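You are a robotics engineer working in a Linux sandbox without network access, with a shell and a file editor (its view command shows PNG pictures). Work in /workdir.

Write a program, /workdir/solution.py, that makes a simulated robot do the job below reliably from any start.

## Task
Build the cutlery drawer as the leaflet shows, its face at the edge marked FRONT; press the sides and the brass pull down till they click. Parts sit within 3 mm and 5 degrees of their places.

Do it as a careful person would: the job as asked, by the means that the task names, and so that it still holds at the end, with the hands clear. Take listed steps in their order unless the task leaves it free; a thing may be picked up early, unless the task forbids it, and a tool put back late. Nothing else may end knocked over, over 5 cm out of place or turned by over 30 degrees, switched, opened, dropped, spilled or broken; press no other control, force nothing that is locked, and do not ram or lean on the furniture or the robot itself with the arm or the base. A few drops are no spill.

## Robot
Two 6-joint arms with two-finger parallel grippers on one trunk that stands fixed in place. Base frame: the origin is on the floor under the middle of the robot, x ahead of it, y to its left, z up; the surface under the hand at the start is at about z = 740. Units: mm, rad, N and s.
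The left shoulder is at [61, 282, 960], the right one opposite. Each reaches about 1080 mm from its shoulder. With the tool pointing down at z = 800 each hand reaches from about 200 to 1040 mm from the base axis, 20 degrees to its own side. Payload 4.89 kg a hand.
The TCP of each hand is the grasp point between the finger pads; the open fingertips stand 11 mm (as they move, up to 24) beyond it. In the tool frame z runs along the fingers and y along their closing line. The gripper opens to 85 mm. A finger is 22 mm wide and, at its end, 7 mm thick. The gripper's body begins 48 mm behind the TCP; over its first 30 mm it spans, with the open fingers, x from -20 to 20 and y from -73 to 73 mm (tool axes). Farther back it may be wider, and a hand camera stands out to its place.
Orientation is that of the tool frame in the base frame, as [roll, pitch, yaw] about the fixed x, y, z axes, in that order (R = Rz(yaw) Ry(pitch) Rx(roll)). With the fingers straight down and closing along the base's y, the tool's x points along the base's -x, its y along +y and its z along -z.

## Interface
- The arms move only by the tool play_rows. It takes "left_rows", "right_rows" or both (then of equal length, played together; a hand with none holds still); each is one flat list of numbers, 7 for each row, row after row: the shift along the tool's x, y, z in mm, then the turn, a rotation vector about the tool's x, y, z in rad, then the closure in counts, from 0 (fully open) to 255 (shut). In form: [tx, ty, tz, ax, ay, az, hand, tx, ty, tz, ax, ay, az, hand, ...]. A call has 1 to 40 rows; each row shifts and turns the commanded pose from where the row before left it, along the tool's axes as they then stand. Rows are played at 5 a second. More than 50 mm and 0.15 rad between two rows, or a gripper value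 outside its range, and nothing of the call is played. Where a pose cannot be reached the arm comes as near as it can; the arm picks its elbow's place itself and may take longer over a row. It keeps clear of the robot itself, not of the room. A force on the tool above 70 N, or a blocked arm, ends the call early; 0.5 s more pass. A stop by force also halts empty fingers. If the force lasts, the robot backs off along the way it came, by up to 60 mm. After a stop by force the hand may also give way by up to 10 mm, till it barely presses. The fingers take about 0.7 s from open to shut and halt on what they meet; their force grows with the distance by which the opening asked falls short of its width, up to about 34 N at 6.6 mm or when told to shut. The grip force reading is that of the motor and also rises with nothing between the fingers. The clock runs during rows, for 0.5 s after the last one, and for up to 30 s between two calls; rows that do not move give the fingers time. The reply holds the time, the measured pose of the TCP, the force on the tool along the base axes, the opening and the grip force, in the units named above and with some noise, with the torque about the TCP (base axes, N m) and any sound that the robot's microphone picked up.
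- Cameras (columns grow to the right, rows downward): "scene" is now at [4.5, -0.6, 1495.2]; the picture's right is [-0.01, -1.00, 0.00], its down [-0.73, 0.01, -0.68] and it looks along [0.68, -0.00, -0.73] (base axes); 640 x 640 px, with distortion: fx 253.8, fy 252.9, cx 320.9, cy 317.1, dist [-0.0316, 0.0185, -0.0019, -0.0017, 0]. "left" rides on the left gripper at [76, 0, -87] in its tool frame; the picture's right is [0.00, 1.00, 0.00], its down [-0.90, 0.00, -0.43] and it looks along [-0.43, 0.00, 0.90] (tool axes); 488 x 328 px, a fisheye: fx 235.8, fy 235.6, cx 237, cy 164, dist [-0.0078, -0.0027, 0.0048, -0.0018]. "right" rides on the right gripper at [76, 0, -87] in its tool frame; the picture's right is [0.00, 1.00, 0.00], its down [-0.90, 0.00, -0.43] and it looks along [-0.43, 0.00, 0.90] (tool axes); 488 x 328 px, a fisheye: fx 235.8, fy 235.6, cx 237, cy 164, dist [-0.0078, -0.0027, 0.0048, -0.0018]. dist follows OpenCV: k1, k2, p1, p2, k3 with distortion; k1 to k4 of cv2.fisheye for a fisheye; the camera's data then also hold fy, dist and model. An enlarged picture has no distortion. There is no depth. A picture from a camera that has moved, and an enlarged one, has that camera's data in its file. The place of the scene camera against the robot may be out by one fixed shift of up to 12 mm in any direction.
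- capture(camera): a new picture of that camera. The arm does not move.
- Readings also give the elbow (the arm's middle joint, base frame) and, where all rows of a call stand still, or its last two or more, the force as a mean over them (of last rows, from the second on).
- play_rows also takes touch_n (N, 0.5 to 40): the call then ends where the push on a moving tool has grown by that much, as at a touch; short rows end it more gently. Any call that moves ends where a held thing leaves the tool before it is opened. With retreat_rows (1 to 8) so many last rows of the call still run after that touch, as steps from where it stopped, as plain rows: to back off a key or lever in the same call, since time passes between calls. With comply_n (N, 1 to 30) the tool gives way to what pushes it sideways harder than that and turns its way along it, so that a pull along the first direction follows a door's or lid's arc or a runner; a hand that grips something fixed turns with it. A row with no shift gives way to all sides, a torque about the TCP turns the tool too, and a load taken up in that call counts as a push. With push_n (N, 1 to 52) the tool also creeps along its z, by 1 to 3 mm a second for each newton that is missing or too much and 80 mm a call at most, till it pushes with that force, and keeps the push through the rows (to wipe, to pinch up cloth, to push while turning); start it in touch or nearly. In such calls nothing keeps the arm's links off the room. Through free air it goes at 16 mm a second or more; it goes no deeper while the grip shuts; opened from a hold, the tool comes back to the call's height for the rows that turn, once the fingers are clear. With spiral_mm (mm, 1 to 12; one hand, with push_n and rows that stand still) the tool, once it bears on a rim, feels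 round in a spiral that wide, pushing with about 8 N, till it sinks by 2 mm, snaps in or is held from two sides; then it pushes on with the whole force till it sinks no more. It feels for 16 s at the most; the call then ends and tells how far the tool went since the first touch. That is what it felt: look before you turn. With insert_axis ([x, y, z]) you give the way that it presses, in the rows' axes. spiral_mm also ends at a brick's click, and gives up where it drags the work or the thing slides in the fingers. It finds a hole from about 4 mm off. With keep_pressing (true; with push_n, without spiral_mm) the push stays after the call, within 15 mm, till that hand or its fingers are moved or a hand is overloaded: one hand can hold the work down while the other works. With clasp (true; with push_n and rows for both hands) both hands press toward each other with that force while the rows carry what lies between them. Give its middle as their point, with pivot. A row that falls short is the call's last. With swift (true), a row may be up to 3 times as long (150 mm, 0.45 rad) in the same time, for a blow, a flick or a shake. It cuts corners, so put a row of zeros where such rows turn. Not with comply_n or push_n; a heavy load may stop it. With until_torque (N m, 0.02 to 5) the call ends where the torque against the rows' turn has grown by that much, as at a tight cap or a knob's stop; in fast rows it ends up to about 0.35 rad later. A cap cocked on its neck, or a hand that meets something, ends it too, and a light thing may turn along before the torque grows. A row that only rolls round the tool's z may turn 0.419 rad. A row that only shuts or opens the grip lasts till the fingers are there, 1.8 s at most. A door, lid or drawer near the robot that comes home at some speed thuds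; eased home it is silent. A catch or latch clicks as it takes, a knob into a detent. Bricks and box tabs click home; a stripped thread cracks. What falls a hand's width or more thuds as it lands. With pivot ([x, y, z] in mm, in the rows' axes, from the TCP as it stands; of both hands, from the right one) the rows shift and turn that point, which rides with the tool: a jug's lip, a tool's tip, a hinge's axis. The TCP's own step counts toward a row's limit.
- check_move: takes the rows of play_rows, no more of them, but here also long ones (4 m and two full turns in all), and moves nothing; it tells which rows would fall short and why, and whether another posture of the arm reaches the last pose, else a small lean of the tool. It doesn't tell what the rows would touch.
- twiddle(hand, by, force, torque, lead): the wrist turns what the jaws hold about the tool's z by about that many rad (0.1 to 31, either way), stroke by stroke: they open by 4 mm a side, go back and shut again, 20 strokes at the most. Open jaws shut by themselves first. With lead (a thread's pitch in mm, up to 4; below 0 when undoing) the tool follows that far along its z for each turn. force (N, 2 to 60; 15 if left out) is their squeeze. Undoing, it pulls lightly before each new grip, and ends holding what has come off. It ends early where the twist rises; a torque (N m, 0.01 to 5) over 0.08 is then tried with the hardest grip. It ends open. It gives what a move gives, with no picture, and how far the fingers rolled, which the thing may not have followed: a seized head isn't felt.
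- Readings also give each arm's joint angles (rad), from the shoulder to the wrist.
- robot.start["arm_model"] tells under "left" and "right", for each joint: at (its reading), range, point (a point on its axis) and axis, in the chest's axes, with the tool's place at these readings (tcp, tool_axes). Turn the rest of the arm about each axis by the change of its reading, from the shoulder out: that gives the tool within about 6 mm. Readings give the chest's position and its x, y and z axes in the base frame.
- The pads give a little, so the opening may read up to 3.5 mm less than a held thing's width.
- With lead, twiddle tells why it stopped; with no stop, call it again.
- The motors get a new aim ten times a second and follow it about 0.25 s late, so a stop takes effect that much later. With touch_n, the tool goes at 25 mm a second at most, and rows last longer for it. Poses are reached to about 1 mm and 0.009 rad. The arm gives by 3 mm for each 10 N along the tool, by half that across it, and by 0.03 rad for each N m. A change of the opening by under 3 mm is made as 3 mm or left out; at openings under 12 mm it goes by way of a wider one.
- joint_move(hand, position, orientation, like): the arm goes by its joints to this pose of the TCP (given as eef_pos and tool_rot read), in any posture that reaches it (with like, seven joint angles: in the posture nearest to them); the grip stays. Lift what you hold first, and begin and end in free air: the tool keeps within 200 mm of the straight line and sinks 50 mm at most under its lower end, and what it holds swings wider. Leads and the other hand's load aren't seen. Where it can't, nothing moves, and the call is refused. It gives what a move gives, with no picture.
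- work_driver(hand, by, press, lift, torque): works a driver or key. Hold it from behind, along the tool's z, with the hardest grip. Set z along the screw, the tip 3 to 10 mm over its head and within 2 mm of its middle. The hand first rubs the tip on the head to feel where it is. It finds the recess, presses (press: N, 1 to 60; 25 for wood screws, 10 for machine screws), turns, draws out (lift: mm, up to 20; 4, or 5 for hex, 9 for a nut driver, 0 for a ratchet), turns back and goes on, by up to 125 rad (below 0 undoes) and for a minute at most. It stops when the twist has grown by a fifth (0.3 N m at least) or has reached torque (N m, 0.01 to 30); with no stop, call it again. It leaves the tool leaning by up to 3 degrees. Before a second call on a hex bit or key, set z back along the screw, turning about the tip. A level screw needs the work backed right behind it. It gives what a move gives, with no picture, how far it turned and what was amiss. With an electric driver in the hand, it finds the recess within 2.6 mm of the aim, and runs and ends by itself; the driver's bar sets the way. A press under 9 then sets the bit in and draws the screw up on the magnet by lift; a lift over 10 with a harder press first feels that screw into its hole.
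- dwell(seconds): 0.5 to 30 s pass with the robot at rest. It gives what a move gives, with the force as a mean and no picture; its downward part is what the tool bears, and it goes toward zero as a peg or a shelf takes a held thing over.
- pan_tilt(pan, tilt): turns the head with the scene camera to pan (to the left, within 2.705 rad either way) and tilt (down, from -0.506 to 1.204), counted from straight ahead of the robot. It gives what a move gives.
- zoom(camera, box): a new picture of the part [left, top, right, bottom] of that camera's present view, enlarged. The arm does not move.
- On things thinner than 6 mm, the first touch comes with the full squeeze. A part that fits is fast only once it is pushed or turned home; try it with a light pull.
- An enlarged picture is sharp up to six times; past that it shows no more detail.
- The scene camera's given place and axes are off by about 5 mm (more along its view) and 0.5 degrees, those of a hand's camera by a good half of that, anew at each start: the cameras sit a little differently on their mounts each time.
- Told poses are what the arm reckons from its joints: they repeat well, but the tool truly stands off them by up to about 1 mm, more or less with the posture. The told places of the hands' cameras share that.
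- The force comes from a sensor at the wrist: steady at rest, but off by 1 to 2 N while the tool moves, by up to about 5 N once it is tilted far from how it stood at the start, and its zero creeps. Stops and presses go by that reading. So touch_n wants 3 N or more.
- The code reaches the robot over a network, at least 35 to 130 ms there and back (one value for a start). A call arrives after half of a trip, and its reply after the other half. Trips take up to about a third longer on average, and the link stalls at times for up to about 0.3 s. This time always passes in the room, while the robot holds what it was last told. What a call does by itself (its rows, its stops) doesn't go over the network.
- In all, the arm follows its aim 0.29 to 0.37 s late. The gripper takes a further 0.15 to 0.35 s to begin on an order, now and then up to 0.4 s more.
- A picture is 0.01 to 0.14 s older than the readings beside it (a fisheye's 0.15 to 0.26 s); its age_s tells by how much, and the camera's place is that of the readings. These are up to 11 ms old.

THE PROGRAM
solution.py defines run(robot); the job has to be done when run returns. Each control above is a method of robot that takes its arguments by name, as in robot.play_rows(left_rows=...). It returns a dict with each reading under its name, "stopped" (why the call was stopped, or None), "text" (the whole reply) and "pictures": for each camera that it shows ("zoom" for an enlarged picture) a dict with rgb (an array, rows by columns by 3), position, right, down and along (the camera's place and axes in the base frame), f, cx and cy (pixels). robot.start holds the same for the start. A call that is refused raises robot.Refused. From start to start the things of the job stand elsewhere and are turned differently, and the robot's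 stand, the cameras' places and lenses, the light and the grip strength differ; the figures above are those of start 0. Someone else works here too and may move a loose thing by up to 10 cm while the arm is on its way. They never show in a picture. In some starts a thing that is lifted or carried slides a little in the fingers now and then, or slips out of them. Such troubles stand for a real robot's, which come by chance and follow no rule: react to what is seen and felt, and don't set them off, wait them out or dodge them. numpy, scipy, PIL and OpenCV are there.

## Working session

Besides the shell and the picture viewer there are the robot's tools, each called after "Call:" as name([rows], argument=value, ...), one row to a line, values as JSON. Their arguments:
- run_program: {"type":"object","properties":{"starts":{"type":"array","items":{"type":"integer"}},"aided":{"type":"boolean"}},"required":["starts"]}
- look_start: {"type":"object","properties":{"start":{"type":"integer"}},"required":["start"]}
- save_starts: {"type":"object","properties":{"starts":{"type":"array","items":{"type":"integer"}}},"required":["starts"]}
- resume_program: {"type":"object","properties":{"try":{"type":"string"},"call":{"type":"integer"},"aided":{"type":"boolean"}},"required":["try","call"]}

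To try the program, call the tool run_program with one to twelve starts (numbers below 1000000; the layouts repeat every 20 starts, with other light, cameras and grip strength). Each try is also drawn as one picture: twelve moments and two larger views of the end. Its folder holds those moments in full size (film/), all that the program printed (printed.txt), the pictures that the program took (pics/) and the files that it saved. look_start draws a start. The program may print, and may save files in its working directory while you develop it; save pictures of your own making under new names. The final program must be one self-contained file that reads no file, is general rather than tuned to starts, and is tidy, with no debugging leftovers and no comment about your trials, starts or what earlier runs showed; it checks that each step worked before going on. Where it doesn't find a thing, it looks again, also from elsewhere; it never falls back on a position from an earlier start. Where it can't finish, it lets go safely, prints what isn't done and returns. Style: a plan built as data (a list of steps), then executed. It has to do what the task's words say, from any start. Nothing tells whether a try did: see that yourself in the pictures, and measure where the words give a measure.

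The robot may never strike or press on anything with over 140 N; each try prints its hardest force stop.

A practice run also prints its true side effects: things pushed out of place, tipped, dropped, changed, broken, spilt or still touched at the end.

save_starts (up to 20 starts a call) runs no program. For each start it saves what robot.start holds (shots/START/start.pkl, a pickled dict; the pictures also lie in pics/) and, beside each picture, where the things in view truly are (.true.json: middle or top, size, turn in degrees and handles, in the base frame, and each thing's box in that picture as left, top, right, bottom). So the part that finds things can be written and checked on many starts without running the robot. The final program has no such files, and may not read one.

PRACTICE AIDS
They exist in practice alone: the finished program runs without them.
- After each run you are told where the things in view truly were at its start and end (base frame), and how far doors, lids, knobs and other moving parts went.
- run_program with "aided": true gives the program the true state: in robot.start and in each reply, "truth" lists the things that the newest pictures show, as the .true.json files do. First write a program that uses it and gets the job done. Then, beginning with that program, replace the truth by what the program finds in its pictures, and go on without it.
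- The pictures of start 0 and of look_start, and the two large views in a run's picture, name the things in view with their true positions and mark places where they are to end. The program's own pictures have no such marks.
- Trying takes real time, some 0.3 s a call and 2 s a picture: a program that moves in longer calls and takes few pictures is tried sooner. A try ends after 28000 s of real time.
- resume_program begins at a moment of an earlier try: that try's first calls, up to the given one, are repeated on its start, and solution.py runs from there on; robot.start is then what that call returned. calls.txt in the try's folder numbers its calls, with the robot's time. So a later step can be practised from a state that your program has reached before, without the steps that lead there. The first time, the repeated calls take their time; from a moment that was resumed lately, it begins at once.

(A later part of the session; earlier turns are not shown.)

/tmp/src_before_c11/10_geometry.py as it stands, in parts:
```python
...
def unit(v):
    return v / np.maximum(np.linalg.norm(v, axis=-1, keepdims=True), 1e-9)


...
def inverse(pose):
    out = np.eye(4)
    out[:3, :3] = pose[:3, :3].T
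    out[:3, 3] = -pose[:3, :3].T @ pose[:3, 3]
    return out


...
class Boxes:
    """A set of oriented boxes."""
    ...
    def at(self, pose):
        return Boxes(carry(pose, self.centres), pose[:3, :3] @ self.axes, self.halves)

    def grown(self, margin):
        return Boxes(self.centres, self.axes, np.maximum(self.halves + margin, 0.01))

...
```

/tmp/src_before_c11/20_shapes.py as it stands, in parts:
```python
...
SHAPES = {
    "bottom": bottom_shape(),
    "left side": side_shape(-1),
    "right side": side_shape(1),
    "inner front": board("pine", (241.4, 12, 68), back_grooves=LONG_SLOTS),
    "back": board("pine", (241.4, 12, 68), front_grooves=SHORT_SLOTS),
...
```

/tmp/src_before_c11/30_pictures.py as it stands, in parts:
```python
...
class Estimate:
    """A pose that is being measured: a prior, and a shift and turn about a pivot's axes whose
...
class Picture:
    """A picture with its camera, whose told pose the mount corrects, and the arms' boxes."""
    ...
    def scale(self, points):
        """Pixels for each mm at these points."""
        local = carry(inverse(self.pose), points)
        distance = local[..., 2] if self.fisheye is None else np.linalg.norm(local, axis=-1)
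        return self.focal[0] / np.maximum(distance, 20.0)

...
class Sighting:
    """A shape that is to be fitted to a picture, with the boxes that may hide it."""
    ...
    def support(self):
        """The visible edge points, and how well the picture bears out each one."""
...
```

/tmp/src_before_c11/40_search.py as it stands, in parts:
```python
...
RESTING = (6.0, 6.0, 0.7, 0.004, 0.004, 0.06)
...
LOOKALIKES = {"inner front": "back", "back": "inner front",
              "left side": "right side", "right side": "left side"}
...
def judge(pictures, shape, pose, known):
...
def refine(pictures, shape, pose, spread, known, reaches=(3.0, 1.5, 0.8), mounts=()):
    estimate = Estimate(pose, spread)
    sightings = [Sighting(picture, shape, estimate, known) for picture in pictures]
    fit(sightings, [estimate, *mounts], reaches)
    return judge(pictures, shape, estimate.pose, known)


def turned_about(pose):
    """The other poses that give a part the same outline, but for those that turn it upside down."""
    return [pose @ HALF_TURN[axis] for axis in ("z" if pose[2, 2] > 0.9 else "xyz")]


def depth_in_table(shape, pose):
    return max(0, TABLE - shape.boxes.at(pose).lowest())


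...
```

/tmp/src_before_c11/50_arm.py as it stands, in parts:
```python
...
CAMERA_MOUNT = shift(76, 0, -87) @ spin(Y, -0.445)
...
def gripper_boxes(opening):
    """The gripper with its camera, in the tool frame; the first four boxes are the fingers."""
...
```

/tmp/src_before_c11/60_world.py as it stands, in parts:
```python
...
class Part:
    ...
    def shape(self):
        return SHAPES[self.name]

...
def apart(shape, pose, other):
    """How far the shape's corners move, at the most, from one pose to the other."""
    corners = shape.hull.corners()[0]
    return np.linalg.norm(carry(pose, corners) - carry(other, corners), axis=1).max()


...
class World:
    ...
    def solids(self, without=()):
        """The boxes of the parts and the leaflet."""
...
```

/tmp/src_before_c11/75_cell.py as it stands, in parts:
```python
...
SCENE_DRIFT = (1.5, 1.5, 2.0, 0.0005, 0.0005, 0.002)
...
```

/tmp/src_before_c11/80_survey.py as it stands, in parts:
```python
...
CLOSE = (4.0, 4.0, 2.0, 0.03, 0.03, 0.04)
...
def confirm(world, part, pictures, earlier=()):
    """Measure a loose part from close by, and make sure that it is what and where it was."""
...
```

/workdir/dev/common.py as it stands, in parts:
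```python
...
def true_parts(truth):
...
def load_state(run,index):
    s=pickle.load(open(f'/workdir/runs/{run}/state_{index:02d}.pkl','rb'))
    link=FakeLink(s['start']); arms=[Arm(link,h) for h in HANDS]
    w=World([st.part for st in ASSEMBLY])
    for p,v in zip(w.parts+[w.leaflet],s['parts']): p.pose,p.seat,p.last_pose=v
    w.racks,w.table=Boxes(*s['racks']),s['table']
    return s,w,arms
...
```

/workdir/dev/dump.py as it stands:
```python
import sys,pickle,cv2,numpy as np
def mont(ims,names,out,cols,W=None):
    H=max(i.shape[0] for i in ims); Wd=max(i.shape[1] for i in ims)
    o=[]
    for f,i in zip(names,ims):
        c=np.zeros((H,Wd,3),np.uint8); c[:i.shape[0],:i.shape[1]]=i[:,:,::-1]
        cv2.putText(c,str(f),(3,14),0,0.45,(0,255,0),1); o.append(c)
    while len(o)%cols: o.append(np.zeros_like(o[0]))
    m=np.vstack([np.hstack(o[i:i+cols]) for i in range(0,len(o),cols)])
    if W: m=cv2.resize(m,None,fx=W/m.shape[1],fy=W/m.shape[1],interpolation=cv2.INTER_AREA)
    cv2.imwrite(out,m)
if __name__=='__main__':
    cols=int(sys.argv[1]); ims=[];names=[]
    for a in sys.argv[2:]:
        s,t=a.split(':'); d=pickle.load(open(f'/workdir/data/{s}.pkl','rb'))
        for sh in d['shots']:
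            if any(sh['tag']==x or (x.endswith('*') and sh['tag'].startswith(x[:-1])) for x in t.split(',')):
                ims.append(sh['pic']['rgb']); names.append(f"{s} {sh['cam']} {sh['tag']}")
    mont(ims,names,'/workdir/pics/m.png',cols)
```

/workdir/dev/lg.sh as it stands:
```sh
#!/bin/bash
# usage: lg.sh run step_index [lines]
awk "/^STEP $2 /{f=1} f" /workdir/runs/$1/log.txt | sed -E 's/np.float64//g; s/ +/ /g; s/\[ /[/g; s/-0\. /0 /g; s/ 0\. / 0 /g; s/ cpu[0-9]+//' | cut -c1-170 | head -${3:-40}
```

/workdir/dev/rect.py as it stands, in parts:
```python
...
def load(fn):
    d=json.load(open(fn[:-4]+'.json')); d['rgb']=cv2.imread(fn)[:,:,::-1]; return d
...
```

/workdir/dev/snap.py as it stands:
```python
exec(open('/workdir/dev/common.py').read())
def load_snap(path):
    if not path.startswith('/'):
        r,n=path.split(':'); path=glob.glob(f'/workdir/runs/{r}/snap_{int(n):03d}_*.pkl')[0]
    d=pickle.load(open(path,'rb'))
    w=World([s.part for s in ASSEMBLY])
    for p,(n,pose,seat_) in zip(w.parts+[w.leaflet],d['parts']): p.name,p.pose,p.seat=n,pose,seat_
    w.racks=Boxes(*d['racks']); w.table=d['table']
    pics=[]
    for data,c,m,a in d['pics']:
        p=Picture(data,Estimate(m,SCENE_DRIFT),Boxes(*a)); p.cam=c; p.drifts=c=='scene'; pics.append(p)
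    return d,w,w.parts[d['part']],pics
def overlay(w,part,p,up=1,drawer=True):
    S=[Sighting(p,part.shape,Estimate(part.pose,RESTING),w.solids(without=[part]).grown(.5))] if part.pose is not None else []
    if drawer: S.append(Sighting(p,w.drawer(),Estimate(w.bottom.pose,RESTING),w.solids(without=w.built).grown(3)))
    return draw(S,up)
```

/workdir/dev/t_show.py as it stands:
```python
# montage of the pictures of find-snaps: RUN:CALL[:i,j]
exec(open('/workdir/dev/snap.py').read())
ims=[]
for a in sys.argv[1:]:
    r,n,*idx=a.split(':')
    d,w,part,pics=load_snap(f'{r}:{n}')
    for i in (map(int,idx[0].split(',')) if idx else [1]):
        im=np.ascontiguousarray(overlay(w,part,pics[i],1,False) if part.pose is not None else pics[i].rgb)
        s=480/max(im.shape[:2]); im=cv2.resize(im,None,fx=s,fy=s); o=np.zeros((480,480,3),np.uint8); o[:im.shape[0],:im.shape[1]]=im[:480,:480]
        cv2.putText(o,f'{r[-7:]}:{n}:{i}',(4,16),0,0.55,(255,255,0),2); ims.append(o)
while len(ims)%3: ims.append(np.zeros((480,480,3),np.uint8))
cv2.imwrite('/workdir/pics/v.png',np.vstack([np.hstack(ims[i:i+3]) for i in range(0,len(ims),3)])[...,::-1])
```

```bash
cd /workdir && export OMP_NUM_THREADS=1 OPENBLAS_NUM_THREADS=1 && ls runs | sed 's/_.*//' | uniq -c | tr '\n' ' '; echo; ls runs/02[5-8]*/snap_*confirm.pkl | wc -l; cat > dev/t_ev2.py <<'EOF'
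exec(open('/workdir/dev/snap.py').read())
def det(pics,shape,pose,known):
    W=S=0
    for p in pics:
        e,s=Sighting(p,shape,Estimate(pose,RESTING),known).support()
        wt=(np.where((unit(e.normals)[...,2]>0.4).any(1),1.0,0.35)*np.minimum(p.scale(e.points),1)**2)[e.details]
        W+=wt.sum(); S+=wt@s[e.details]
    return W,S
files=sorted(glob.glob('/workdir/runs/02[6-8]*/snap_*confirm.pkl'))[int(sys.argv[1])::2]
out=[]
for a in files:
    d,w,part,pics=load_snap(a)
    if part.name in('long divider','short divider','till'): continue
    known=w.solids(without=[part]).grown(1.5)
    f=refine(pics,part.shape,part.pose,CLOSE,known)
    ways=[f.pose,*turned_about(f.pose)]
    alike=[any(apart(part.shape,P@S,f.pose)<1 for S in part.shape.symmetries) for P in ways]
    own=det(pics,part.shape,f.pose,known)
    alts=[det(pics,part.shape,P,known)+(depth_in_table(part.shape,P),) for P,al in zip(ways,alike) if not al]
    riv=[det(pics,SHAPES[LOOKALIKES[part.name]],P,known) for P in ways] if part.name in LOOKALIKES else []
    out.append((a,part.name,f.score,own,alts,riv,[judge([p],part.shape,f.pose,known).score for p in pics]))
pickle.dump(out,open(f'/tmp/ev2_{sys.argv[1]}.pkl','wb'))
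EOF
(python3 dev/t_ev2.py 0 & python3 dev/t_ev2.py 1; wait); echo done
```

```text
      1 002       1 003       1 004       1 005       1 006       1 007       1 008       8 009      10 010      10 011       2 012       4 013       1 014       4 015       6 016       1 017      12 018       1 019       1 020      12 021      12 022      12 023       1 024       1 025      12 026      10 027      10 028 
977
done
```

```bash
cd /workdir && python3 - <<'EOF'
import pickle,numpy as np
R=sorted(pickle.load(open('/tmp/ev2_0.pkl','rb'))+pickle.load(open('/tmp/ev2_1.pkl','rb')),key=lambda r:r[0])
R=[r for r in R if r[2]>0.5]
print(len(R))
for th in (0.25,0.3,0.35,0.45):
    m=np.array([ (r[3][1]-th*r[3][0]) - max([S-th*W-2*dp for W,S,dp in r[4]]+[S-th*W for W,S in r[5]]) for r in R])
    print(th,[(int((m<t).sum())) for t in (-8,-5,-3,-1.5,0,2,5)])
th=0.3
for r in R:
    m=(r[3][1]-th*r[3][0]) - max([S-th*W-2*dp for W,S,dp in r[4]]+[S-th*W for W,S in r[5]])
    m45=(r[3][1]-.45*r[3][0]) - max([S-.45*W-2*dp for W,S,dp in r[4]]+[S-.45*W for W,S in r[5]])
    if m<0.5 or m45<0: print(r[0][14:-12],r[1],'%.2f m %.1f m45 %.1f'%(r[2],m,m45),'own %.0f/%.2f'%(r[3][0],r[3][1]/max(r[3][0],1e-6)),' '.join('%.0f/%.2f'%(a[0],a[1]/max(a[0],1e-6)) for a in r[4]+r[5]))
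EOF
```

```text
576
0.25 [0, 0, 1, 2, 8, 16, 24]
0.3 [0, 0, 1, 2, 8, 17, 27]
0.35 [0, 0, 2, 3, 10, 17, 27]
0.45 [1, 1, 2, 5, 13, 21, 28]
028_start21/snap_244 cross divider 0.60 m -2.7 m45 -2.7 own 30/0.01 30/0.11
028_start25/snap_374 back 0.81 m 0.0 m45 -0.0 own 0/0.32 97/0.07 97/0.07 146/0.07 0/0.32 146/0.07 0/0.32
028_start25/snap_376 back 0.83 m -0.0 m45 -0.0 own 1/0.50 196/0.06 196/0.06 294/0.05 1/0.56 294/0.05 1/0.56
028_start25/snap_416 back 0.92 m 0.0 m45 0.0 own 0/0.00 93/0.10 93/0.10 139/0.08 0/0.00 139/0.08 0/0.00
028_start25/snap_418 back 0.94 m 0.1 m45 0.2 own 1/0.44 192/0.08 192/0.08 287/0.07 1/0.25 287/0.07 1/0.25
028_start26/snap_141 left side 0.84 m -0.0 m45 -0.0 own 16/0.64 109/0.09 16/0.07 111/0.18 109/0.17 16/0.07 111/0.10 16/0.64
028_start26/snap_152 left side 0.83 m -0.0 m45 -0.0 own 16/0.71 110/0.07 16/0.03 111/0.19 110/0.18 16/0.03 111/0.09 16/0.71
028_start26/snap_154 left side 0.86 m 0.0 m45 0.0 own 26/0.73 220/0.05 26/0.04 219/0.15 219/0.13 26/0.04 220/0.07 26/0.73
028_start26/snap_583 face 0.72 m 5.3 m45 -1.2 own 61/0.52 20/0.00 57/0.00 17/0.78
028_start26/snap_592 face 0.82 m 4.4 m45 -2.2 own 61/0.51 20/0.00 57/0.00 17/0.78
028_start26/snap_604 face 0.83 m 4.6 m45 -2.0 own 61/0.52 20/0.00 57/0.00 17/0.80
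028_start27/snap_101 left side 0.84 m -0.0 m45 -0.0 own 8/0.62 103/0.11 8/0.16 105/0.16 103/0.14 8/0.16 105/0.12 8/0.62
028_start27/snap_116 left side 0.83 m -0.0 m45 -0.0 own 8/0.68 104/0.10 8/0.17 105/0.16 104/0.14 8/0.17 105/0.12 8/0.68
028_start27/snap_134 left side 0.83 m 0.0 m45 0.0 own 8/0.65 103/0.11 8/0.16 104/0.16 103/0.15 8/0.16 104/0.13 8/0.64
028_start27/snap_136 left side 0.88 m 0.0 m45 0.0 own 18/0.61 218/0.07 16/0.10 220/0.12 219/0.11 16/0.10 219/0.08 18/0.61
028_start29/snap_150 right side 0.71 m 1.9 m45 -14.1 own 126/0.32 19/0.10 233/0.19 19/0.36 19/0.36 126/0.28 20/0.10 233/0.22
028_start29/snap_155 right side 0.85 m -0.0 m45 -0.0 own 9/0.50 114/0.13 9/0.00 88/0.17 114/0.17 9/0.00 88/0.12 9/0.50
028_start29/snap_157 right side 0.88 m 0.0 m45 0.0 own 18/0.40 231/0.13 18/0.02 151/0.20 231/0.16 18/0.02 151/0.15 18/0.40
028_start29/snap_170 right side 0.74 m -4.6 m45 -4.2 own 19/0.41 35/0.32 40/0.10 22/0.60 16/0.66 38/0.22 41/0.34 21/0.16
```

```bash
cd /workdir && cat dev/t_find.py; echo ----; cat dev/r_survey.py; echo ----; cat dev/replay.py; echo ----; cat dev/t_find2.py; echo ----; cat dev/cmp_find.py
```

```text
# replay search_around on find-snaps
exec(open('/workdir/dev/snap.py').read())
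rows=[]
def log(*a): print(*[str(x).replace('np.float64','') for x in a])
for a in sys.argv[1:]:
    d,w,part,pics=load_snap(a); t=time.time()
    f=search_around(w,part,pics,d['last'])
    print(a,part.name,f and (round(f.score,2),f.pose[:3,3].round(0),'up',f.pose[2,:3].round(2)),round(time.time()-t,1))
    part.pose=f.pose if f else None; row=[]
    for p in pics[-3:]:
        im=np.ascontiguousarray(p.rgb); up=500/im.shape[0]
        row.append(overlay(w,part,p,up,drawer=False) if f else cv2.resize(im,None,fx=up,fy=up,interpolation=cv2.INTER_AREA))
    row=np.hstack(row); rows.append(np.pad(row,((0,0),(0,max(0,2000-row.shape[1])),(0,0)))[:,:2000])
cv2.imwrite('/workdir/pics/v.png',np.vstack(rows)[...,::-1])
----
def run(robot):
    cell = Cell(robot, [s.part for s in ASSEMBLY]); t0=time.process_time()
    pics=[]
    orig=cell.picture
    def picture(data,camera):
        p=orig(data,camera); pics.append((data,camera,p.arms)); return p
    cell.picture=picture
    acc=globals()['accept']
    def accept2(part,f,least):
        log(part.name,least,f and round(f.score,2)); return acc(part,f,least)
    globals()['accept']=accept2
    try: survey(cell)
    except Exception: log(traceback.format_exc()); print('EXC')
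    truth=robot.start['truth']; out=[]
    for p in cell.world.parts:
        e=None if p.pose is None else err(p,truth)
        if p.pose is None: out.append(p.name+' MISSING')
        elif e is not None and (np.linalg.norm(e[:3])>3 or np.linalg.norm(e[3:])>0.04): out.append(f'{p.name} {(e*K6).round()}')
    w=cell.world
    print(f'cpu {time.process_time()-t0:.0f}', out, 'racks',len(w.racks),'table',w.table.ravel(), 'leaflet', None if w.leaflet.pose is None else w.leaflet.pose[:3,3].round())
    pickle.dump(dict(pics=[(d,c,(a.centres,a.axes,a.halves)) for d,c,a in pics],truth=truth,mounts={k:m.pose for k,m in cell.mounts.items()},parts=[(p.name,p.pose) for p in w.parts+[w.leaflet]],racks=(w.racks.centres,w.racks.axes,w.racks.halves)),open('survey.pkl','wb'))
----
# replay of find_parts on the pictures that a run saved
exec(open('/workdir/dev/common.py').read())
import json,os
from PIL import Image
def run_pics(run,mounts,count):
    out=[]
    for f in sorted(glob.glob(f'/workdir/runs/{run}/pics/*.json'))[3:3+count]:
        data=json.load(open(f)); data['rgb']=np.array(Image.open(f[:-5]+'.png').convert('RGB'))
        cam=f.split('_')[-1][:-5]; cam='scene' if cam=='zoom' else cam
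        p=Picture(data,Estimate(mounts[cam],SCENE_DRIFT),Boxes()); p.cam=cam
        if cam!='scene': p.arms=gripper_boxes(85).at(p.told@inverse(CAMERA_MOUNT))
        out.append(p)
    return out
def replay(run,verbose=False):
    s,w,arms=load_state(run,1); pics=run_pics(run,s['mounts'],14)
    for p in w.parts[1:]: p.pose=None
    w.racks=Boxes()
    class C: world=w
    globals()['sweep']=lambda cell: iter([p for p in pics[12:] if p.cam!='scene'])
    acc=accept
    def accept2(part,f,least):
        r=acc(part,f,least)
        if verbose and f: print('  ',part.name,least,round(f.score,2),round(getattr(f,'merit',0)),f.pose[:3,3].round(),r)
        return r
    globals()['accept']=accept2
    t=time.process_time(); find_parts(C,pics[1:6]+pics[6:12][::3]); map_racks(w,pics[1:6]); globals()['accept']=acc
    truth=true_parts(load(20+int(run.split('start')[1])%20)['truth']); bad=[]
    for p in w.parts[1:]:
        e=None if p.pose is None else min(np.linalg.norm(p.pose[:3,3]-P[:3,3]) for n,P,_ in truth if n==p.name)
        if e is None or e>4: bad.append((p.name,e and round(e)))
    print(run,f'cpu {time.process_time()-t:.0f}','racked',sum(w.racked(p) for p in w.loose),bad,flush=True)
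if __name__=='__main__':
    for r in sys.argv[1:]: replay(r,len(sys.argv)==2)
----
# regression: search_around on all find-snaps
exec(open('/workdir/dev/snap.py').read())
out={}
fs=[f for f in sorted(glob.glob('/workdir/runs/*/snap_*_find.pkl'))]
fs=[f for f in fs if not (('start120' in f and int(f.split('_')[-2])>125) or ('start133' in f and int(f.split('_')[-2])>720))]
for f in fs[int(sys.argv[2])::2]:
    d,w,part,pics=load_snap(f); t=time.time()
    if d.get('last') is None: continue
    r=search_around(w,part,pics,d['last'])
    out[f[14:]]=(part.name,r and r.score,r and r.pose,time.time()-t)
pickle.dump(out,open(f'/tmp/find_{sys.argv[1]}_{sys.argv[2]}.pkl','wb'))
----
exec(open('/workdir/dev/common.py').read())
L=lambda t:{**pickle.load(open(f'/tmp/find_{t}_0.pkl','rb')),**pickle.load(open(f'/tmp/find_{t}_1.pkl','rb'))}
A,B=L(sys.argv[1]),L(sys.argv[2]); print(len(A),np.mean([v[3] for v in A.values()]),np.mean([v[3] for v in B.values()]))
for k in sorted(A):
    a,b=A[k],B[k]
    if a[2] is None or b[2] is None:
        if (a[2] is None)!=(b[2] is None): print(k,a[:2],b[:2])
        continue
    S=SHAPES[a[0]]; dist=apart(S,nearest_alike(S,a[2],b[2]),b[2])
    if dist>3 or abs(a[1]-b[1])>0.05: print(k[:-9],a[0],'%.2f %.2f'%(a[1],b[1]),round(dist),a[2][:3,3].round(0),a[2][2,:3].round(1),b[2][:3,3].round(0),b[2][2,:3].round(1))
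```

```bash
cd /workdir && export OMP_NUM_THREADS=1 OPENBLAS_NUM_THREADS=1 && cat > dev/t_ev3.py <<'EOF'
exec(open('/workdir/dev/common.py').read())
import json,os
from PIL import Image
def run_pics(run,mounts,count):
    out=[]
    for f in sorted(glob.glob(f'/workdir/runs/{run}/pics/*.json'))[3:3+count]:
        data=json.load(open(f)); data['rgb']=np.array(Image.open(f[:-5]+'.png').convert('RGB'))
        cam=f.split('_')[-1][:-5]; cam='scene' if cam=='zoom' else cam
        p=Picture(data,Estimate(mounts[cam],SCENE_DRIFT),Boxes()); p.cam=cam
        if cam!='scene': p.arms=gripper_boxes(85).at(p.told@inverse(CAMERA_MOUNT))
        out.append(p)
    return out
def det(pics,shape,pose,known):
    W=S=0
    for p in pics:
        e,s=Sighting(p,shape,Estimate(pose,RESTING),known).support()
        wt=(np.where((unit(e.normals)[...,2]>0.4).any(1),1.0,0.35)*np.minimum(p.scale(e.points),1)**2)[e.details]
        W+=wt.sum(); S+=wt@s[e.details]
    return W,S
out=[]
for run in sorted(r for r in os.listdir('/workdir/runs') if r[:3] in('023','026','027','028'))[int(sys.argv[1])::2]:
    try: s,w,arms=load_state(run,1)
    except Exception: continue
    P=run_pics(run,s['mounts'],14); pics=P[1:6]+P[6:12][::3]+[p for p in P[12:] if p.cam!='scene']
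    truth=true_parts(load(20+int(run.split('start')[1])%20)['truth'])
    for part in w.parts[1:]:
        if part.name in('long divider','short divider','till') or part.pose is None: continue
        T=[Q for n,Q,_ in truth if n==part.name][0]
        known=w.solids(without=[part]).grown(1.5)
        f=refine(pics,part.shape,T,RESTING,known)
        ways=[f.pose,*turned_about(f.pose)]
        alike=[any(apart(part.shape,Q@S,f.pose)<1 for S in part.shape.symmetries) for Q in ways]
        own=det(pics,part.shape,f.pose,known)
        alts=[det(pics,part.shape,Q,known)+(depth_in_table(part.shape,Q),) for Q,al in zip(ways,alike) if not al]
        riv=[det(pics,SHAPES[LOOKALIKES[part.name]],Q,known) for Q in ways] if part.name in LOOKALIKES else []
        out.append((run,part.name,f.score,own,alts,riv))
pickle.dump(out,open(f'/tmp/ev3_{sys.argv[1]}.pkl','wb'))
EOF
(python3 dev/t_ev3.py 0 & python3 dev/t_ev3.py 1; wait); python3 - <<'EOF'
import pickle,numpy as np
R=sorted(pickle.load(open('/tmp/ev3_0.pkl','rb'))+pickle.load(open('/tmp/ev3_1.pkl','rb')),key=lambda r:r[0])
R=[r for r in R if r[2]>0.5]
print(len(R))
for th in (0.25,0.3,0.35,0.45):
    m=np.array([ (r[3][1]-th*r[3][0]) - max([S-th*W-2*dp for W,S,dp in r[4]]+[S-th*W for W,S in r[5]]) for r in R])
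    print(th,[(int((m<t).sum())) for t in (-8,-5,-3,-1.5,0,2,5)])
th=0.3
for r in R:
    m=(r[3][1]-th*r[3][0]) - max([S-th*W-2*dp for W,S,dp in r[4]]+[S-th*W for W,S in r[5]])
    m45=(r[3][1]-.45*r[3][0]) - max([S-.45*W-2*dp for W,S,dp in r[4]]+[S-.45*W for W,S in r[5]])
    if m<1 or m45<1: print(r[0],r[1],'%.2f m %.1f m45 %.1f'%(r[2],m,m45),'own %.0f/%.2f'%(r[3][0],r[3][1]/max(r[3][0],1e-6)),' '.join('%.0f/%.2f'%(a[0],a[1]/max(a[0],1e-6)) for a in r[4]+r[5]))
EOF
```

```text
292
0.25 [2, 2, 2, 2, 4, 6, 12]
0.3 [2, 2, 2, 2, 4, 6, 12]
0.35 [2, 2, 2, 2, 4, 6, 11]
0.45 [2, 2, 2, 2, 4, 7, 11]
023_start141 pull 0.73 m 0.6 m45 0.5 own 42/0.87 41/0.88
023_start154 cross divider 0.67 m -225.4 m45 -209.3 own 200/0.05 308/0.87 308/0.87
026_start161 pull 0.74 m 0.6 m45 0.5 own 43/0.83 42/0.84
026_start174 cross divider 0.67 m -218.5 m45 -203.6 own 195/0.04 294/0.87 294/0.87
027_start181 pull 0.69 m -0.2 m45 -0.3 own 44/0.83 44/0.84
028_start21 pull 0.76 m -0.1 m45 -0.1 own 45/0.81 44/0.82
```

```bash
cd /workdir && python3 - <<'EOF'
import pickle,numpy as np
R=sorted(pickle.load(open('/tmp/ev2_0.pkl','rb'))+pickle.load(open('/tmp/ev2_1.pkl','rb')),key=lambda r:r[0])
R=[r for r in R if r[2]>0.5]
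th=0.3
M=lambda r:(r[3][1]-th*r[3][0]) - max([S-th*W-2*dp for W,S,dp in r[4]]+[S-th*W for W,S in r[5]])
for n in sorted({r[1] for r in R}): print(n,np.percentile([M(r) for r in R if r[1]==n],[0,5,25,50,75]).round(1))
for r in R:
    m=M(r)
    if 0.5<m<9: print(r[0][14:-12],r[1],'%.2f m %.1f'%(r[2],m),'own %.0f/%.2f'%(r[3][0],r[3][1]/max(r[3][0],1e-6)),' '.join('%.0f/%.2f'%(a[0],a[1]/max(a[0],1e-6)) for a in r[4]+r[5]))
S=sorted(pickle.load(open('/tmp/ev2_0.pkl','rb'))+pickle.load(open('/tmp/ev2_1.pkl','rb')),key=lambda r:r[0])
print('low close scores')
for r in S:
    n=len(r[6])
    if min(r[6])<0.47 or r[2]<0.55: print(r[0][14:-12],r[1],'%.2f'%r[2],np.round(r[6],2))
EOF
```

```text
back [-0.   8.9 10.4 11.4 21.3]
cross divider [-2.7 18.4 27.5 40.2 54.6]
face [ 4.4 11.8 23.7 30.6 39.6]
inner front [10.3 11.3 13.2 21.5 28. ]
left side [-0.   0.   7.2  8.1 17.5]
pull [ 49.7  55.9  73.8  99.2 151.1]
right side [-4.6  1.9  6.9  8.2 15.8]
026_start160/snap_063 left side 0.84 m 7.3 own 23/0.69 18/0.07 21/0.14 20/0.38
026_start160/snap_102 right side 0.86 m 7.8 own 23/0.74 18/0.07 20/0.13 20/0.41
026_start161/snap_064 left side 0.88 m 7.1 own 22/0.76 20/0.13 23/0.22 19/0.46
026_start161/snap_098 right side 0.90 m 7.2 own 22/0.89 22/0.08 22/0.08 22/0.56
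026_start162/snap_035 left side 0.88 m 8.1 own 23/0.84 20/0.07 23/0.15 21/0.51
026_start162/snap_070 right side 0.88 m 8.1 own 25/0.81 19/0.05 21/0.12 21/0.51
026_start163/snap_080 left side 0.84 m 7.0 own 24/0.77 16/0.06 17/0.11 19/0.51
026_start163/snap_124 right side 0.84 m 6.6 own 23/0.64 19/0.07 22/0.14 20/0.36
026_start165/snap_075 left side 0.89 m 7.8 own 23/0.82 19/0.06 22/0.13 21/0.50
026_start165/snap_108 right side 0.89 m 8.4 own 24/0.82 20/0.06 22/0.13 21/0.49
026_start167/snap_108 right side 0.90 m 8.7 own 22/0.87 16/0.07 18/0.15 18/0.50
026_start168/snap_099 left side 0.85 m 7.4 own 24/0.80 20/0.06 22/0.11 20/0.52
026_start168/snap_135 right side 0.85 m 6.0 own 24/0.71 19/0.11 22/0.17 20/0.48
026_start168/snap_231 right side 0.89 m 5.6 own 18/0.91 18/0.13 16/0.05 21/0.55
026_start172/snap_075 left side 0.88 m 7.9 own 24/0.85 19/0.07 21/0.13 21/0.55
026_start172/snap_113 right side 0.87 m 7.7 own 24/0.82 19/0.07 21/0.12 21/0.53
026_start174/snap_064 left side 0.86 m 7.8 own 23/0.69 20/0.08 23/0.17 20/0.36
026_start174/snap_097 right side 0.87 m 7.1 own 25/0.79 19/0.05 21/0.10 21/0.54
026_start177/snap_070 left side 0.88 m 7.8 own 25/0.84 20/0.08 23/0.16 21/0.55
026_start177/snap_103 right side 0.89 m 8.1 own 25/0.85 19/0.06 21/0.11 21/0.56
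026_start179/snap_058 left side 0.85 m 7.8 own 21/0.81 16/0.07 18/0.14 18/0.45
026_start179/snap_089 right side 0.85 m 7.3 own 22/0.70 18/0.07 20/0.14 19/0.38
027_start180/snap_059 left side 0.74 m 6.3 own 23/0.67 21/0.09 24/0.17 20/0.40
027_start180/snap_093 right side 0.75 m 6.8 own 24/0.74 19/0.05 21/0.10 21/0.48
027_start180/snap_165 back 0.88 m 9.0 own 12/0.75 12/0.00 17/0.00 17/0.01
027_start181/snap_059 left side 0.87 m 8.0 own 23/0.76 18/0.05 20/0.11 20/0.43
027_start181/snap_094 right side 0.86 m 6.8 own 23/0.72 20/0.08 23/0.16 20/0.45
027_start183/snap_089 left side 0.88 m 8.3 own 23/0.85 16/0.05 17/0.11 18/0.53
027_start183/snap_120 right side 0.89 m 8.2 own 20/0.87 16/0.07 18/0.14 18/0.46
027_start184/snap_107 left side 0.86 m 8.0 own 23/0.75 18/0.06 20/0.12 20/0.41
027_start184/snap_140 right side 0.86 m 8.5 own 22/0.80 15/0.08 16/0.13 18/0.43
027_start186/snap_079 left side 0.82 m 7.5 own 23/0.84 19/0.05 21/0.11 21/0.54
027_start186/snap_114 right side 0.79 m 6.9 own 25/0.84 25/0.11 28/0.19 23/0.58
027_start189/snap_084 left side 0.87 m 7.3 own 25/0.72 20/0.06 22/0.11 22/0.44
027_start189/snap_124 right side 0.88 m 7.5 own 25/0.83 20/0.06 22/0.13 21/0.55
027_start189/snap_178 right side 0.84 m 7.1 own 20/0.85 23/0.18 21/0.12 23/0.47
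027_start191/snap_075 left side 0.86 m 7.0 own 23/0.73 19/0.06 22/0.13 20/0.44
027_start191/snap_115 right side 0.87 m 6.3 own 23/0.78 19/0.06 22/0.11 21/0.53
027_start193/snap_046 left side 0.87 m 8.1 own 20/0.85 16/0.05 18/0.13 17/0.47
027_start193/snap_083 right side 0.88 m 2.8 own 19/0.74 23/0.16 17/0.17 27/0.52
027_start193/snap_085 right side 0.90 m 6.8 own 38/0.75 47/0.16 37/0.18 49/0.52
027_start193/snap_097 right side 0.62 m 8.3 own 21/0.88 21/0.12 21/0.14 17/0.53
027_start195/snap_053 left side 0.88 m 7.8 own 21/0.83 16/0.08 18/0.13 18/0.49
027_start195/snap_088 right side 0.88 m 7.0 own 22/0.79 18/0.06 20/0.13 19/0.51
027_start196/snap_055 left side 0.87 m 7.4 own 23/0.81 19/0.06 21/0.13 20/0.51
027_start196/snap_090 right side 0.86 m 7.9 own 24/0.77 18/0.05 21/0.10 21/0.46
028_start20/snap_076 left side 0.87 m 7.2 own 24/0.76 20/0.08 23/0.16 21/0.48
028_start20/snap_107 right side 0.87 m 7.0 own 24/0.80 19/0.06 22/0.12 21/0.54
028_start21/snap_064 left side 0.88 m 8.9 own 23/0.78 18/0.05 20/0.12 20/0.41
028_start21/snap_099 right side 0.88 m 7.1 own 21/0.76 21/0.10 21/0.10 21/0.41
028_start21/snap_115 right side 0.88 m 6.8 own 21/0.83 21/0.10 21/0.10 21/0.51
028_start22/snap_060 left side 0.82 m 7.8 own 21/0.81 16/0.07 18/0.14 18/0.47
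028_start22/snap_095 right side 0.77 m 7.3 own 23/0.72 19/0.06 21/0.12 20/0.42
028_start22/snap_114 right side 0.80 m 3.9 own 109/0.86 8/0.17 113/0.45 8/0.66 8/0.66 109/0.82 8/0.17 113/0.48
028_start22/snap_116 right side 0.79 m 7.8 own 174/0.80 18/0.08 230/0.45 18/0.52 18/0.52 174/0.76 18/0.08 230/0.49
028_start22/snap_127 right side 0.81 m 4.5 own 32/0.58 41/0.12 39/0.29 20/0.14 23/0.19 51/0.38 39/0.09 21/0.52
028_start22/snap_129 right side 0.80 m 6.9 own 57/0.57 56/0.09 53/0.28 27/0.12 32/0.14 81/0.41 51/0.07 29/0.50
028_start23/snap_075 left side 0.85 m 3.7 own 20/0.82 24/0.17 19/0.20 26/0.56
028_start23/snap_077 left side 0.87 m 7.6 own 35/0.78 36/0.13 27/0.17 47/0.50
028_start23/snap_113 right side 0.88 m 6.9 own 24/0.79 19/0.05 22/0.11 21/0.53
028_start24/snap_126 left side 0.86 m 7.4 own 24/0.78 18/0.06 20/0.12 20/0.50
028_start24/snap_144 left side 0.70 m 4.9 own 25/0.69 16/0.03 8/0.00 23/0.52
028_start24/snap_146 left side 0.77 m 5.2 own 47/0.74 40/0.01 80/0.41 34/0.09 16/0.00 71/0.50 58/0.06 56/0.58
028_start24/snap_196 right side 0.87 m 8.2 own 22/0.84 16/0.08 18/0.14 18/0.49
028_start25/snap_105 right side 0.89 m 8.2 own 24/0.78 18/0.07 20/0.13 20/0.46
028_start26/snap_126 left side 0.88 m 8.8 own 24/0.77 19/0.05 21/0.11 21/0.42
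028_start26/snap_166 left side 0.83 m 3.5 own 20/0.88 41/0.23 31/0.29 26/0.26 29/0.32 32/0.55 38/0.18 19/0.48
028_start26/snap_168 left side 0.84 m 6.5 own 51/0.80 74/0.16 67/0.33 41/0.13 49/0.23 76/0.55 66/0.09 43/0.50
028_start26/snap_208 right side 0.88 m 6.5 own 25/0.83 25/0.13 29/0.24 23/0.59
028_start26/snap_583 face 0.72 m 5.3 own 61/0.52 20/0.00 57/0.00 17/0.78
028_start26/snap_592 face 0.82 m 4.4 own 61/0.51 20/0.00 57/0.00 17/0.78
028_start26/snap_604 face 0.83 m 4.6 own 61/0.52 20/0.00 57/0.00 17/0.80
028_start27/snap_080 left side 0.86 m 7.4 own 24/0.74 18/0.06 20/0.10 21/0.45
028_start27/snap_146 left side 0.84 m 4.1 own 21/0.79 39/0.18 32/0.28 19/0.18 25/0.28 35/0.48 33/0.11 18/0.48
028_start27/snap_149 left side 0.84 m 7.2 own 52/0.76 70/0.13 66/0.30 38/0.15 46/0.20 76/0.52 62/0.09 42/0.48
028_start27/snap_186 right side 0.88 m 7.8 own 24/0.78 19/0.06 22/0.13 20/0.48
028_start27/snap_281 back 0.76 m 8.9 own 10/0.95 10/0.04 10/0.04 17/0.00 17/0.00 17/0.00 17/0.00
028_start28/snap_179 left side 0.88 m 6.3 own 23/0.87 23/0.07 23/0.07 23/0.59
028_start29/snap_075 left side 0.89 m 8.9 own 22/0.84 16/0.07 18/0.14 18/0.46
028_start29/snap_091 left side 0.89 m 8.6 own 22/0.83 16/0.05 18/0.12 18/0.46
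028_start29/snap_128 right side 0.87 m 8.8 own 22/0.85 16/0.07 18/0.13 18/0.48
028_start29/snap_148 right side 0.68 m 1.5 own 63/0.49 10/0.13 116/0.33 10/0.29 10/0.29 63/0.47 10/0.13 116/0.34
028_start29/snap_150 right side 0.71 m 1.9 own 126/0.32 19/0.10 233/0.19 19/0.36 19/0.36 126/0.28 20/0.10 233/0.22
028_start29/snap_181 right side 0.73 m 4.8 own 38/0.82 40/0.09 40/0.46 14/0.21 21/0.14 56/0.56 33/0.11 22/0.81
low close scores
026_start179/snap_411 pull 0.53 [0.48 0.53]
027_start180/snap_475 pull 0.39 [0.71 0.77 0.   0.01]
027_start195/snap_420 pull 0.47 [0.32 0.57]
027_start195/snap_423 pull 0.24 [0.35 0.54 0.02 0.02]
027_start195/snap_438 pull 0.49 [0.39 0.55]
027_start195/snap_441 pull 0.64 [0.4  0.5  0.7  0.79]
028_start21/snap_802 face 0.62 [0.77 0.4 ]
028_start21/snap_814 face 0.62 [0.78 0.39]
028_start21/snap_835 face 0.61 [0.77 0.39]
028_start21/snap_847 face 0.61 [0.76 0.4 ]
028_start21/snap_865 face 0.61 [0.78 0.38]
028_start21/snap_877 face 0.60 [0.77 0.39]
028_start23/snap_433 cross divider 0.39 [0.39]
028_start23/snap_762 face 0.64 [0.84 0.4 ]
028_start24/snap_186 right side 0.32 [0.32]
028_start25/snap_387 back 0.38 [0.38]
028_start25/snap_393 back 0.40 [0.4]
```

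```bash
cd /workdir && export OMP_NUM_THREADS=1 OPENBLAS_NUM_THREADS=1 && python3 dev/t_show.py 028_start25:387:0 028_start25:393:0 028_start21:802:1 028_start21:244:0 028_start23:762:1 028_start29:150:0 && grep -n -A14 "#38[0-9] " runs/028_start25/log.txt | sed -E 's/np.float64//g; s/ +/ /g' | cut -c1-160 | head -40
```

```text
190:[1040s #387 cpu470] get_clear
191:[1042s #388 cpu470] build_in back
192:[1042s #388 cpu470] park back
193:[1042s #388 cpu479] hand_over back 
194:[1042s #388 cpu479] pick back
195- part 0.68 [ 0.8 -0.7 0. 0. -0.3 2.7] err None
196- scores ((0.4), (0.4))
197-SETBACK the back isn't where it was
198-[1054s #393 cpu480] get_clear
199-[1056s #394 cpu480] park back
200-[1056s #394 cpu481] pick back
201-[1056s #394 cpu481] set_down right 
202- part 0.62 [-2.6 -0.3 0.5 0.1 -0.1 -1.8] err None
203-[1068s #402 cpu482] get_clear
204-[1080s #406 cpu482] build_in back
205- drawer 0.90
206-[1085s #409 cpu482] find back
207-[1085s #409 cpu482] look_for back 
208- found [((0.93), 299), ((0.35), 7), ((0.93), 298)]
```

View /workdir/pics/v.png

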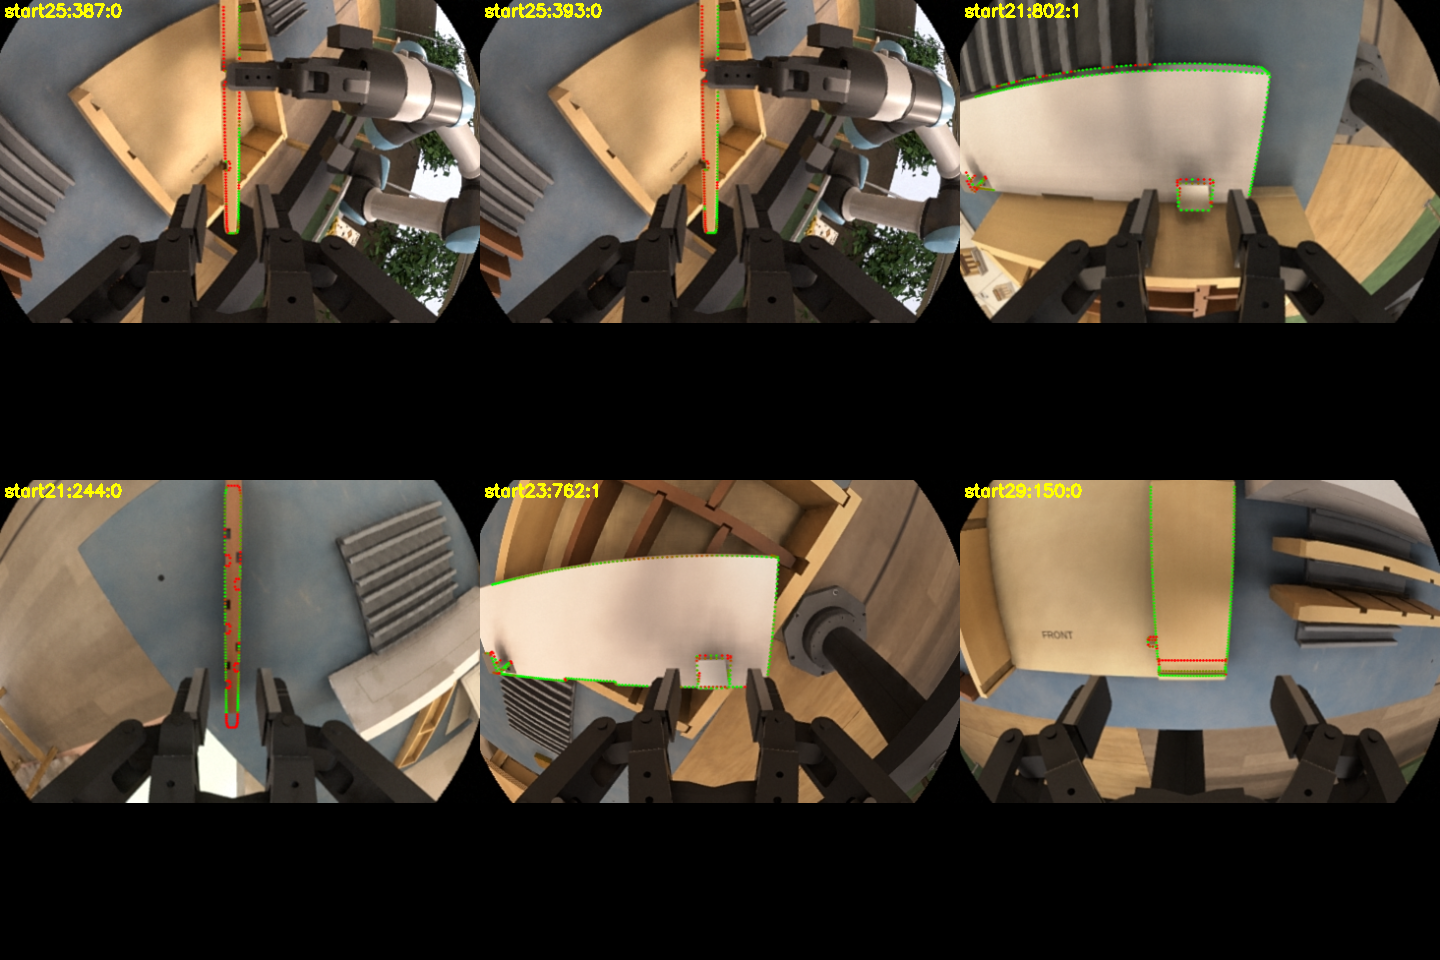

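```bash
cd /workdir && bash dev/lg.sh 028_start21 6 46; cat > /tmp/t1.py <<'EOF'
exec(open('/workdir/dev/snap.py').read())
import os
print([f for f in sorted(os.listdir('/workdir/runs/028_start21')) if f.startswith('snap_2')])
EOF
python3 /tmp/t1.py
```

```text
STEP 6 #241 cross divider
[446s #241] build_in cross divider
[446s #241] pick cross divider
 scores ((0.69), (0.69))
SETBACK the cross divider stands otherwise than it seemed
[452s #244] get_clear
[452s #244] build_in cross divider
[452s #244] pick cross divider
 scores ((0.7), (0.7))
 confirm [0.1 0.1 0 0. 0 0.1] err None
 scores ((0.7), (0.67))
 confirm [-0.2 0.1 0 0 0 -0.3] err None
transfer right 0.26690994253763134
[461s #252] insert right cross divider 
 drawer 0.90
 part 0.60 [-1.3 -0.5 0.1 0 -0.3 -0.1] err None drawer [0.4 0.1 -0.7] err None
 drawer 0.85
 part 0.53 [0.5 -0.3 -0.3 0.1 -0.3 -0.1] err None drawer [-0.6 -0.2 -0.2] err None
 reach [-0.4 0.3 -0.4 -3.7 -2.4 -2. ]
 rim 68 force [-1.3 -1.3 2.4] [0.26, -0.05, 0.08] None
 short 64.2 (0, 0)
 drawer 0.89
 part 0.57 [-0.2 0.1 0 0.1 -25.7 0 ] err None drawer [0.4 -0.1 0.1] err None
 drawer 0.86
 part 0.54 [0.8 0 -0.1 0 0.3 -0.1] err None drawer [-0.8 0.1 -0.3] err None
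 reach [-0.5 0.7 -0.4 -5.7 -1.9 1.7]
 rim 68 force [0.2 -1. 2.6] [0.25, -0.02, -0.04] None
 short 64.5 (0, 0)
 drawer 0.90
 part 0.56 [-0.8 0 -0.2 0 -25.9 0.2] err None drawer [1.1 0 0.7] err None
 drawer 0.83
 part 0.51 [0 -0.1 0.1 0 -0.1 0.1] err None drawer [-0.2 -0.1 -0.4] err None
 reach [-0.2 0.1 -0.1 -3.8 1.1 1.3]
 rim 68 force [-0.4 -0.6 3.4] [0.23, -0.07, -0.02] None
 short 64.4 (0, 1.5)
 drawer 0.90
 part 0.56 [0.2 0.2 -0.3 0 -21.2 0.2] err None drawer [0.1 0 0.4] err None
 drawer 0.84
 part 0.51 [0.5 -0.2 0.3 0 -0.3 0.1] err None drawer [-0.6 0.1 -0.2] err None
 reach [-0.1 0.2 0 -3.8 -1.4 1.8]
 rim 68 force [0.2 -0.8 2.9] [0.27, -0.08, -0.07] None
 short 64.7 (0, -1.5)
 drawer 0.90
 part 0.56 [-0.2 0.1 -0.7 0.1 -21.6 0.3] err None drawer [0.4 -0.1 0.2] err None
 drawer 0.84
 part 0.52 [-0.1 0.2 0.1 0.1 -0.8 0.2] err None drawer [0. 0.1 -0.1] err None
['snap_204_find.pkl', 'snap_208_confirm.pkl', 'snap_210_confirm.pkl', 'snap_217_measure.pkl', 'snap_220_measure.pkl', 'snap_228_measure.pkl', 'snap_231_measure.pkl', 'snap_241_measure.pkl', 'snap_244_confirm.pkl', 'snap_246_confirm.pkl', 'snap_248_confirm.pkl', 'snap_256_measure.pkl', 'snap_259_measure.pkl', 'snap_267_measure.pkl', 'snap_270_measure.pkl', 'snap_278_measure.pkl', 'snap_281_measure.pkl', 'snap_289_measure.pkl', 'snap_292_measure.pkl']
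```

```bash
cd /workdir && bash dev/lg.sh 028_start23 4 120 | grep -v drawer\ 0 | cut -c1-130 | head -90
```

```text
STEP 4 #142 inner front
[267s #142] build_in inner front
[267s #142] pick inner front
 scores ((0.8), (0.8))
 confirm [-0.2 1. 0 0. 0 -0.8] err None
 scores ((0.83), (0.82))
 confirm [-0.3 -0.2 0 0 0 1. ] err None
transfer right 0.3302353615347296
[288s #153] insert right inner front 
 part 0.85 [-0.9 1.3 0.4 -0.2 -2.2 -0.2] err None drawer [1.7 -1.7 1.1] err None
 part 0.77 [0. 0 0.1 -0.1 -0.1 -0.1] err None drawer [-0.5 0.8 -0.1] err None
 reach [-0.5 0 0.3 0.4 -1.7 6.9]
 rim 68 force [-1.7 -0.1 1.8] [0.0, -0.07, 0.03] None
 short 63.4 (0, 0)
 part 0.86 [-0.6 0.2 -0.2 0 2.7 0.1] err None drawer [0.4 -0.5 -0.7] err None
 part 0.78 [0.1 0 -0.2 0 0.1 -0.1] err None drawer [-0.9 0.8 0.1] err None
 reach [-0.2 0.2 0.5 1.3 -4.6 5.3]
 rim 68 force [-1.5 -0.7 1.3] [0.02, -0.09, 0.07] None
 call 180 play_rows | stopped in row 7 (right hand): the force on the tool changed by as much as was asked; the | heard pop
stopped in row 7 (right hand): the force on the tool changed by as much as was asked; the commanded pose now lies on the row's lin
 short 48.2 (0, 0)
 call 181 play_rows | | heard snap
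 part 0.84 [-0.3 -0.3 0.2 0.1 104.1 -0.5] err None drawer [-0.9 -1.4 -7.5] err None
 part 0.78 [0.1 0 -0.1 0 -0.1 -0.2] err None drawer [-0.5 0.6 -0.8] err None
 reach [-0.4 0.2 -0.2 1.4 -1.6 0.8]
 rim 68 force [-0.8 2.6 3.6] [0.11, -0.14, -0.14] None
 short 64.9 (0, 1.5)
 part 0.86 [-0.4 0 -2.9 0.1 23.8 -0.2] err None drawer [0.3 -0.5 0.9] err None
 part 0.78 [0.2 0 -0.4 0 0.2 -0.3] err None drawer [-0.3 0.7 -0.2] err None
 reach [-0.3 0.1 0 0.7 0.4 -2. ]
 rim 68 force [-0.1 -0.3 -0.2] [0.0, 0.03, 0.0] None
 short 0.0 (0, -1.5)
[368s #210] secure inner front inner front
[368s #210] inspect inner front 
 part 0.79 [-0.4 -0.3 0.2 -1. -2. 0.6] err None drawer [0.6 -0.2 -0.9] err None
 off [-0.4 -0.4 0.2 -1. -2. 0.5]
STEP 5 #213 back
[370s #213] build_in back
[370s #213] pick back
 scores ((0.8), (0.8))
 confirm [-0.4 0.9 0 0. 0 -1.2] err None
 scores ((0.82), (0.77))
 confirm [-0.7 -0.1 0 0 0 0.7] err None
transfer right 3.4916222555704444
[383s #222] insert right back 
 part 0.82 [1. 0.8 0.5 -0.2 -1.4 -0.4] err None drawer [-0.8 0.4 1.1] err None
 part 0.77 [-0.1 0 0.3 -0.1 -0.4 0 ] err None drawer [0.6 -0.5 -1. ] err None
 reach [-0.7 -0.6 -0.7 0.3 3.8 2. ]
 rim 68 force [-3.2 0.3 2.3] [-0.06, -0.22, 0.01] None
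 short 64.6 (0, 0)
 part 0.83 [0 -0.1 -0.2 -0.1 3.3 -0.4] err None drawer [-0.2 0.5 1.2] err None
 part 0.75 [-0.2 0 0.3 -0.1 -0.2 -0.2] err None drawer [0.3 -0.3 -0.3] err None
 reach [0.4 0.1 -0.2 0 0.7 -0.5]
 rim 68 force [-2.1 0.3 2.1] [0.02, -0.11, 0.0] None
 short 64.7 (0, 0)
 part 0.83 [-0.6 0.2 -0.3 0 0 -0.4] err None drawer [-0.6 0.2 1.2] err None
 part 0.82 [0 0 0.1 -0.1 0 -0.1] err None drawer [-0.1 -0.3 -1.2] err None
 reach [0 -0.5 -0.3 -0.9 1.7 -0.1]
 rim 68 force [-1.8 0.1 9. ] [-0.09, 0.15, -0.07] None
 short 69.0 (0, 1.5)
 part 0.84 [-0.2 -0.3 -0.2 0.1 0.1 -0.4] err None drawer [-0.1 -0.1 0.6] err None
 part 0.78 [0.1 0 0 0.1 -0.1 -0.1] err None drawer [0.3 -0.5 -1.1] err None
 reach [0.1 -0.5 -0.5 -2. 2.7 4.9]
 rim 68 force [1.8 -0.9 3.9] [0.0, 0.29, 0.0] None
 short 65.6 (0, -1.5)
 part 0.83 [1.2 0.2 -0.1 0.2 -17.7 -0.4] err None drawer [0 0.8 1. ] err None
 part 0.78 [-0.1 0 0.2 0.1 -0.1 -0.1] err None drawer [0.2 -0.7 -1.6] err None
 reach [-0.4 0 0 1.6 4.5 3.7]
 rim 68 force [-0.1 -0.3 0.3] [-0.02, -0.02, 0.03] None
 short 6.7 (2, 0)
 part 0.82 [-2.1 0 -6.1 0.2 -3. -0.1] err None drawer [-0.9 0.7 2. ] err None
 part 0.62 [-0.1 0 0.1 0.2 0.1 0 ] err None drawer [0.5 -0.5 -0.5] err None
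 reach [-0.5 -0.7 0.8 1.7 -1.5 -3.6]
 rim 68 force [-1.3 -0.5 3.6] [0.02, -0.25, -0.03] None
 short 64.0 (-2, 0)
SETBACK the back doesn't go in
[486s #302] get_clear
[487s #303] build_in back
[488s #305] pick back
transfer right 0.05428384273611245
[488s #305] insert right back 
 part 0.82 [-1.2 0.2 0.2 -0.1 33.6 -0.3] err None drawer [-0.5 -0.4 3.3] err None
 part 0.80 [0. 0 0.1 0 -0.3 0 ] err None drawer [0.3 -0.1 -0.8] err None
 reach [-0.5 -0.2 -0.2 -5.3 0.2 -2.7]
 rim 68 force [-2.8 0 2.2] [-0.04, -0.12, -0.03] None
 short 64.7 (0, 0)
 part 0.82 [0.9 -0.3 0.3 0.1 0.6 -0.4] err None drawer [-0.1 0.6 0.5] err None
 part 0.75 [-0.1 0 0.1 0.1 -0.1 0 ] err None drawer [0.2 -0.8 -0.7] err None
 reach [-0.5 0.4 0.1 -3.1 1.7 -2.6]
 rim 68 force [-4.7 -0.4 4.2] [0.0, -0.12, -0.03] None
```

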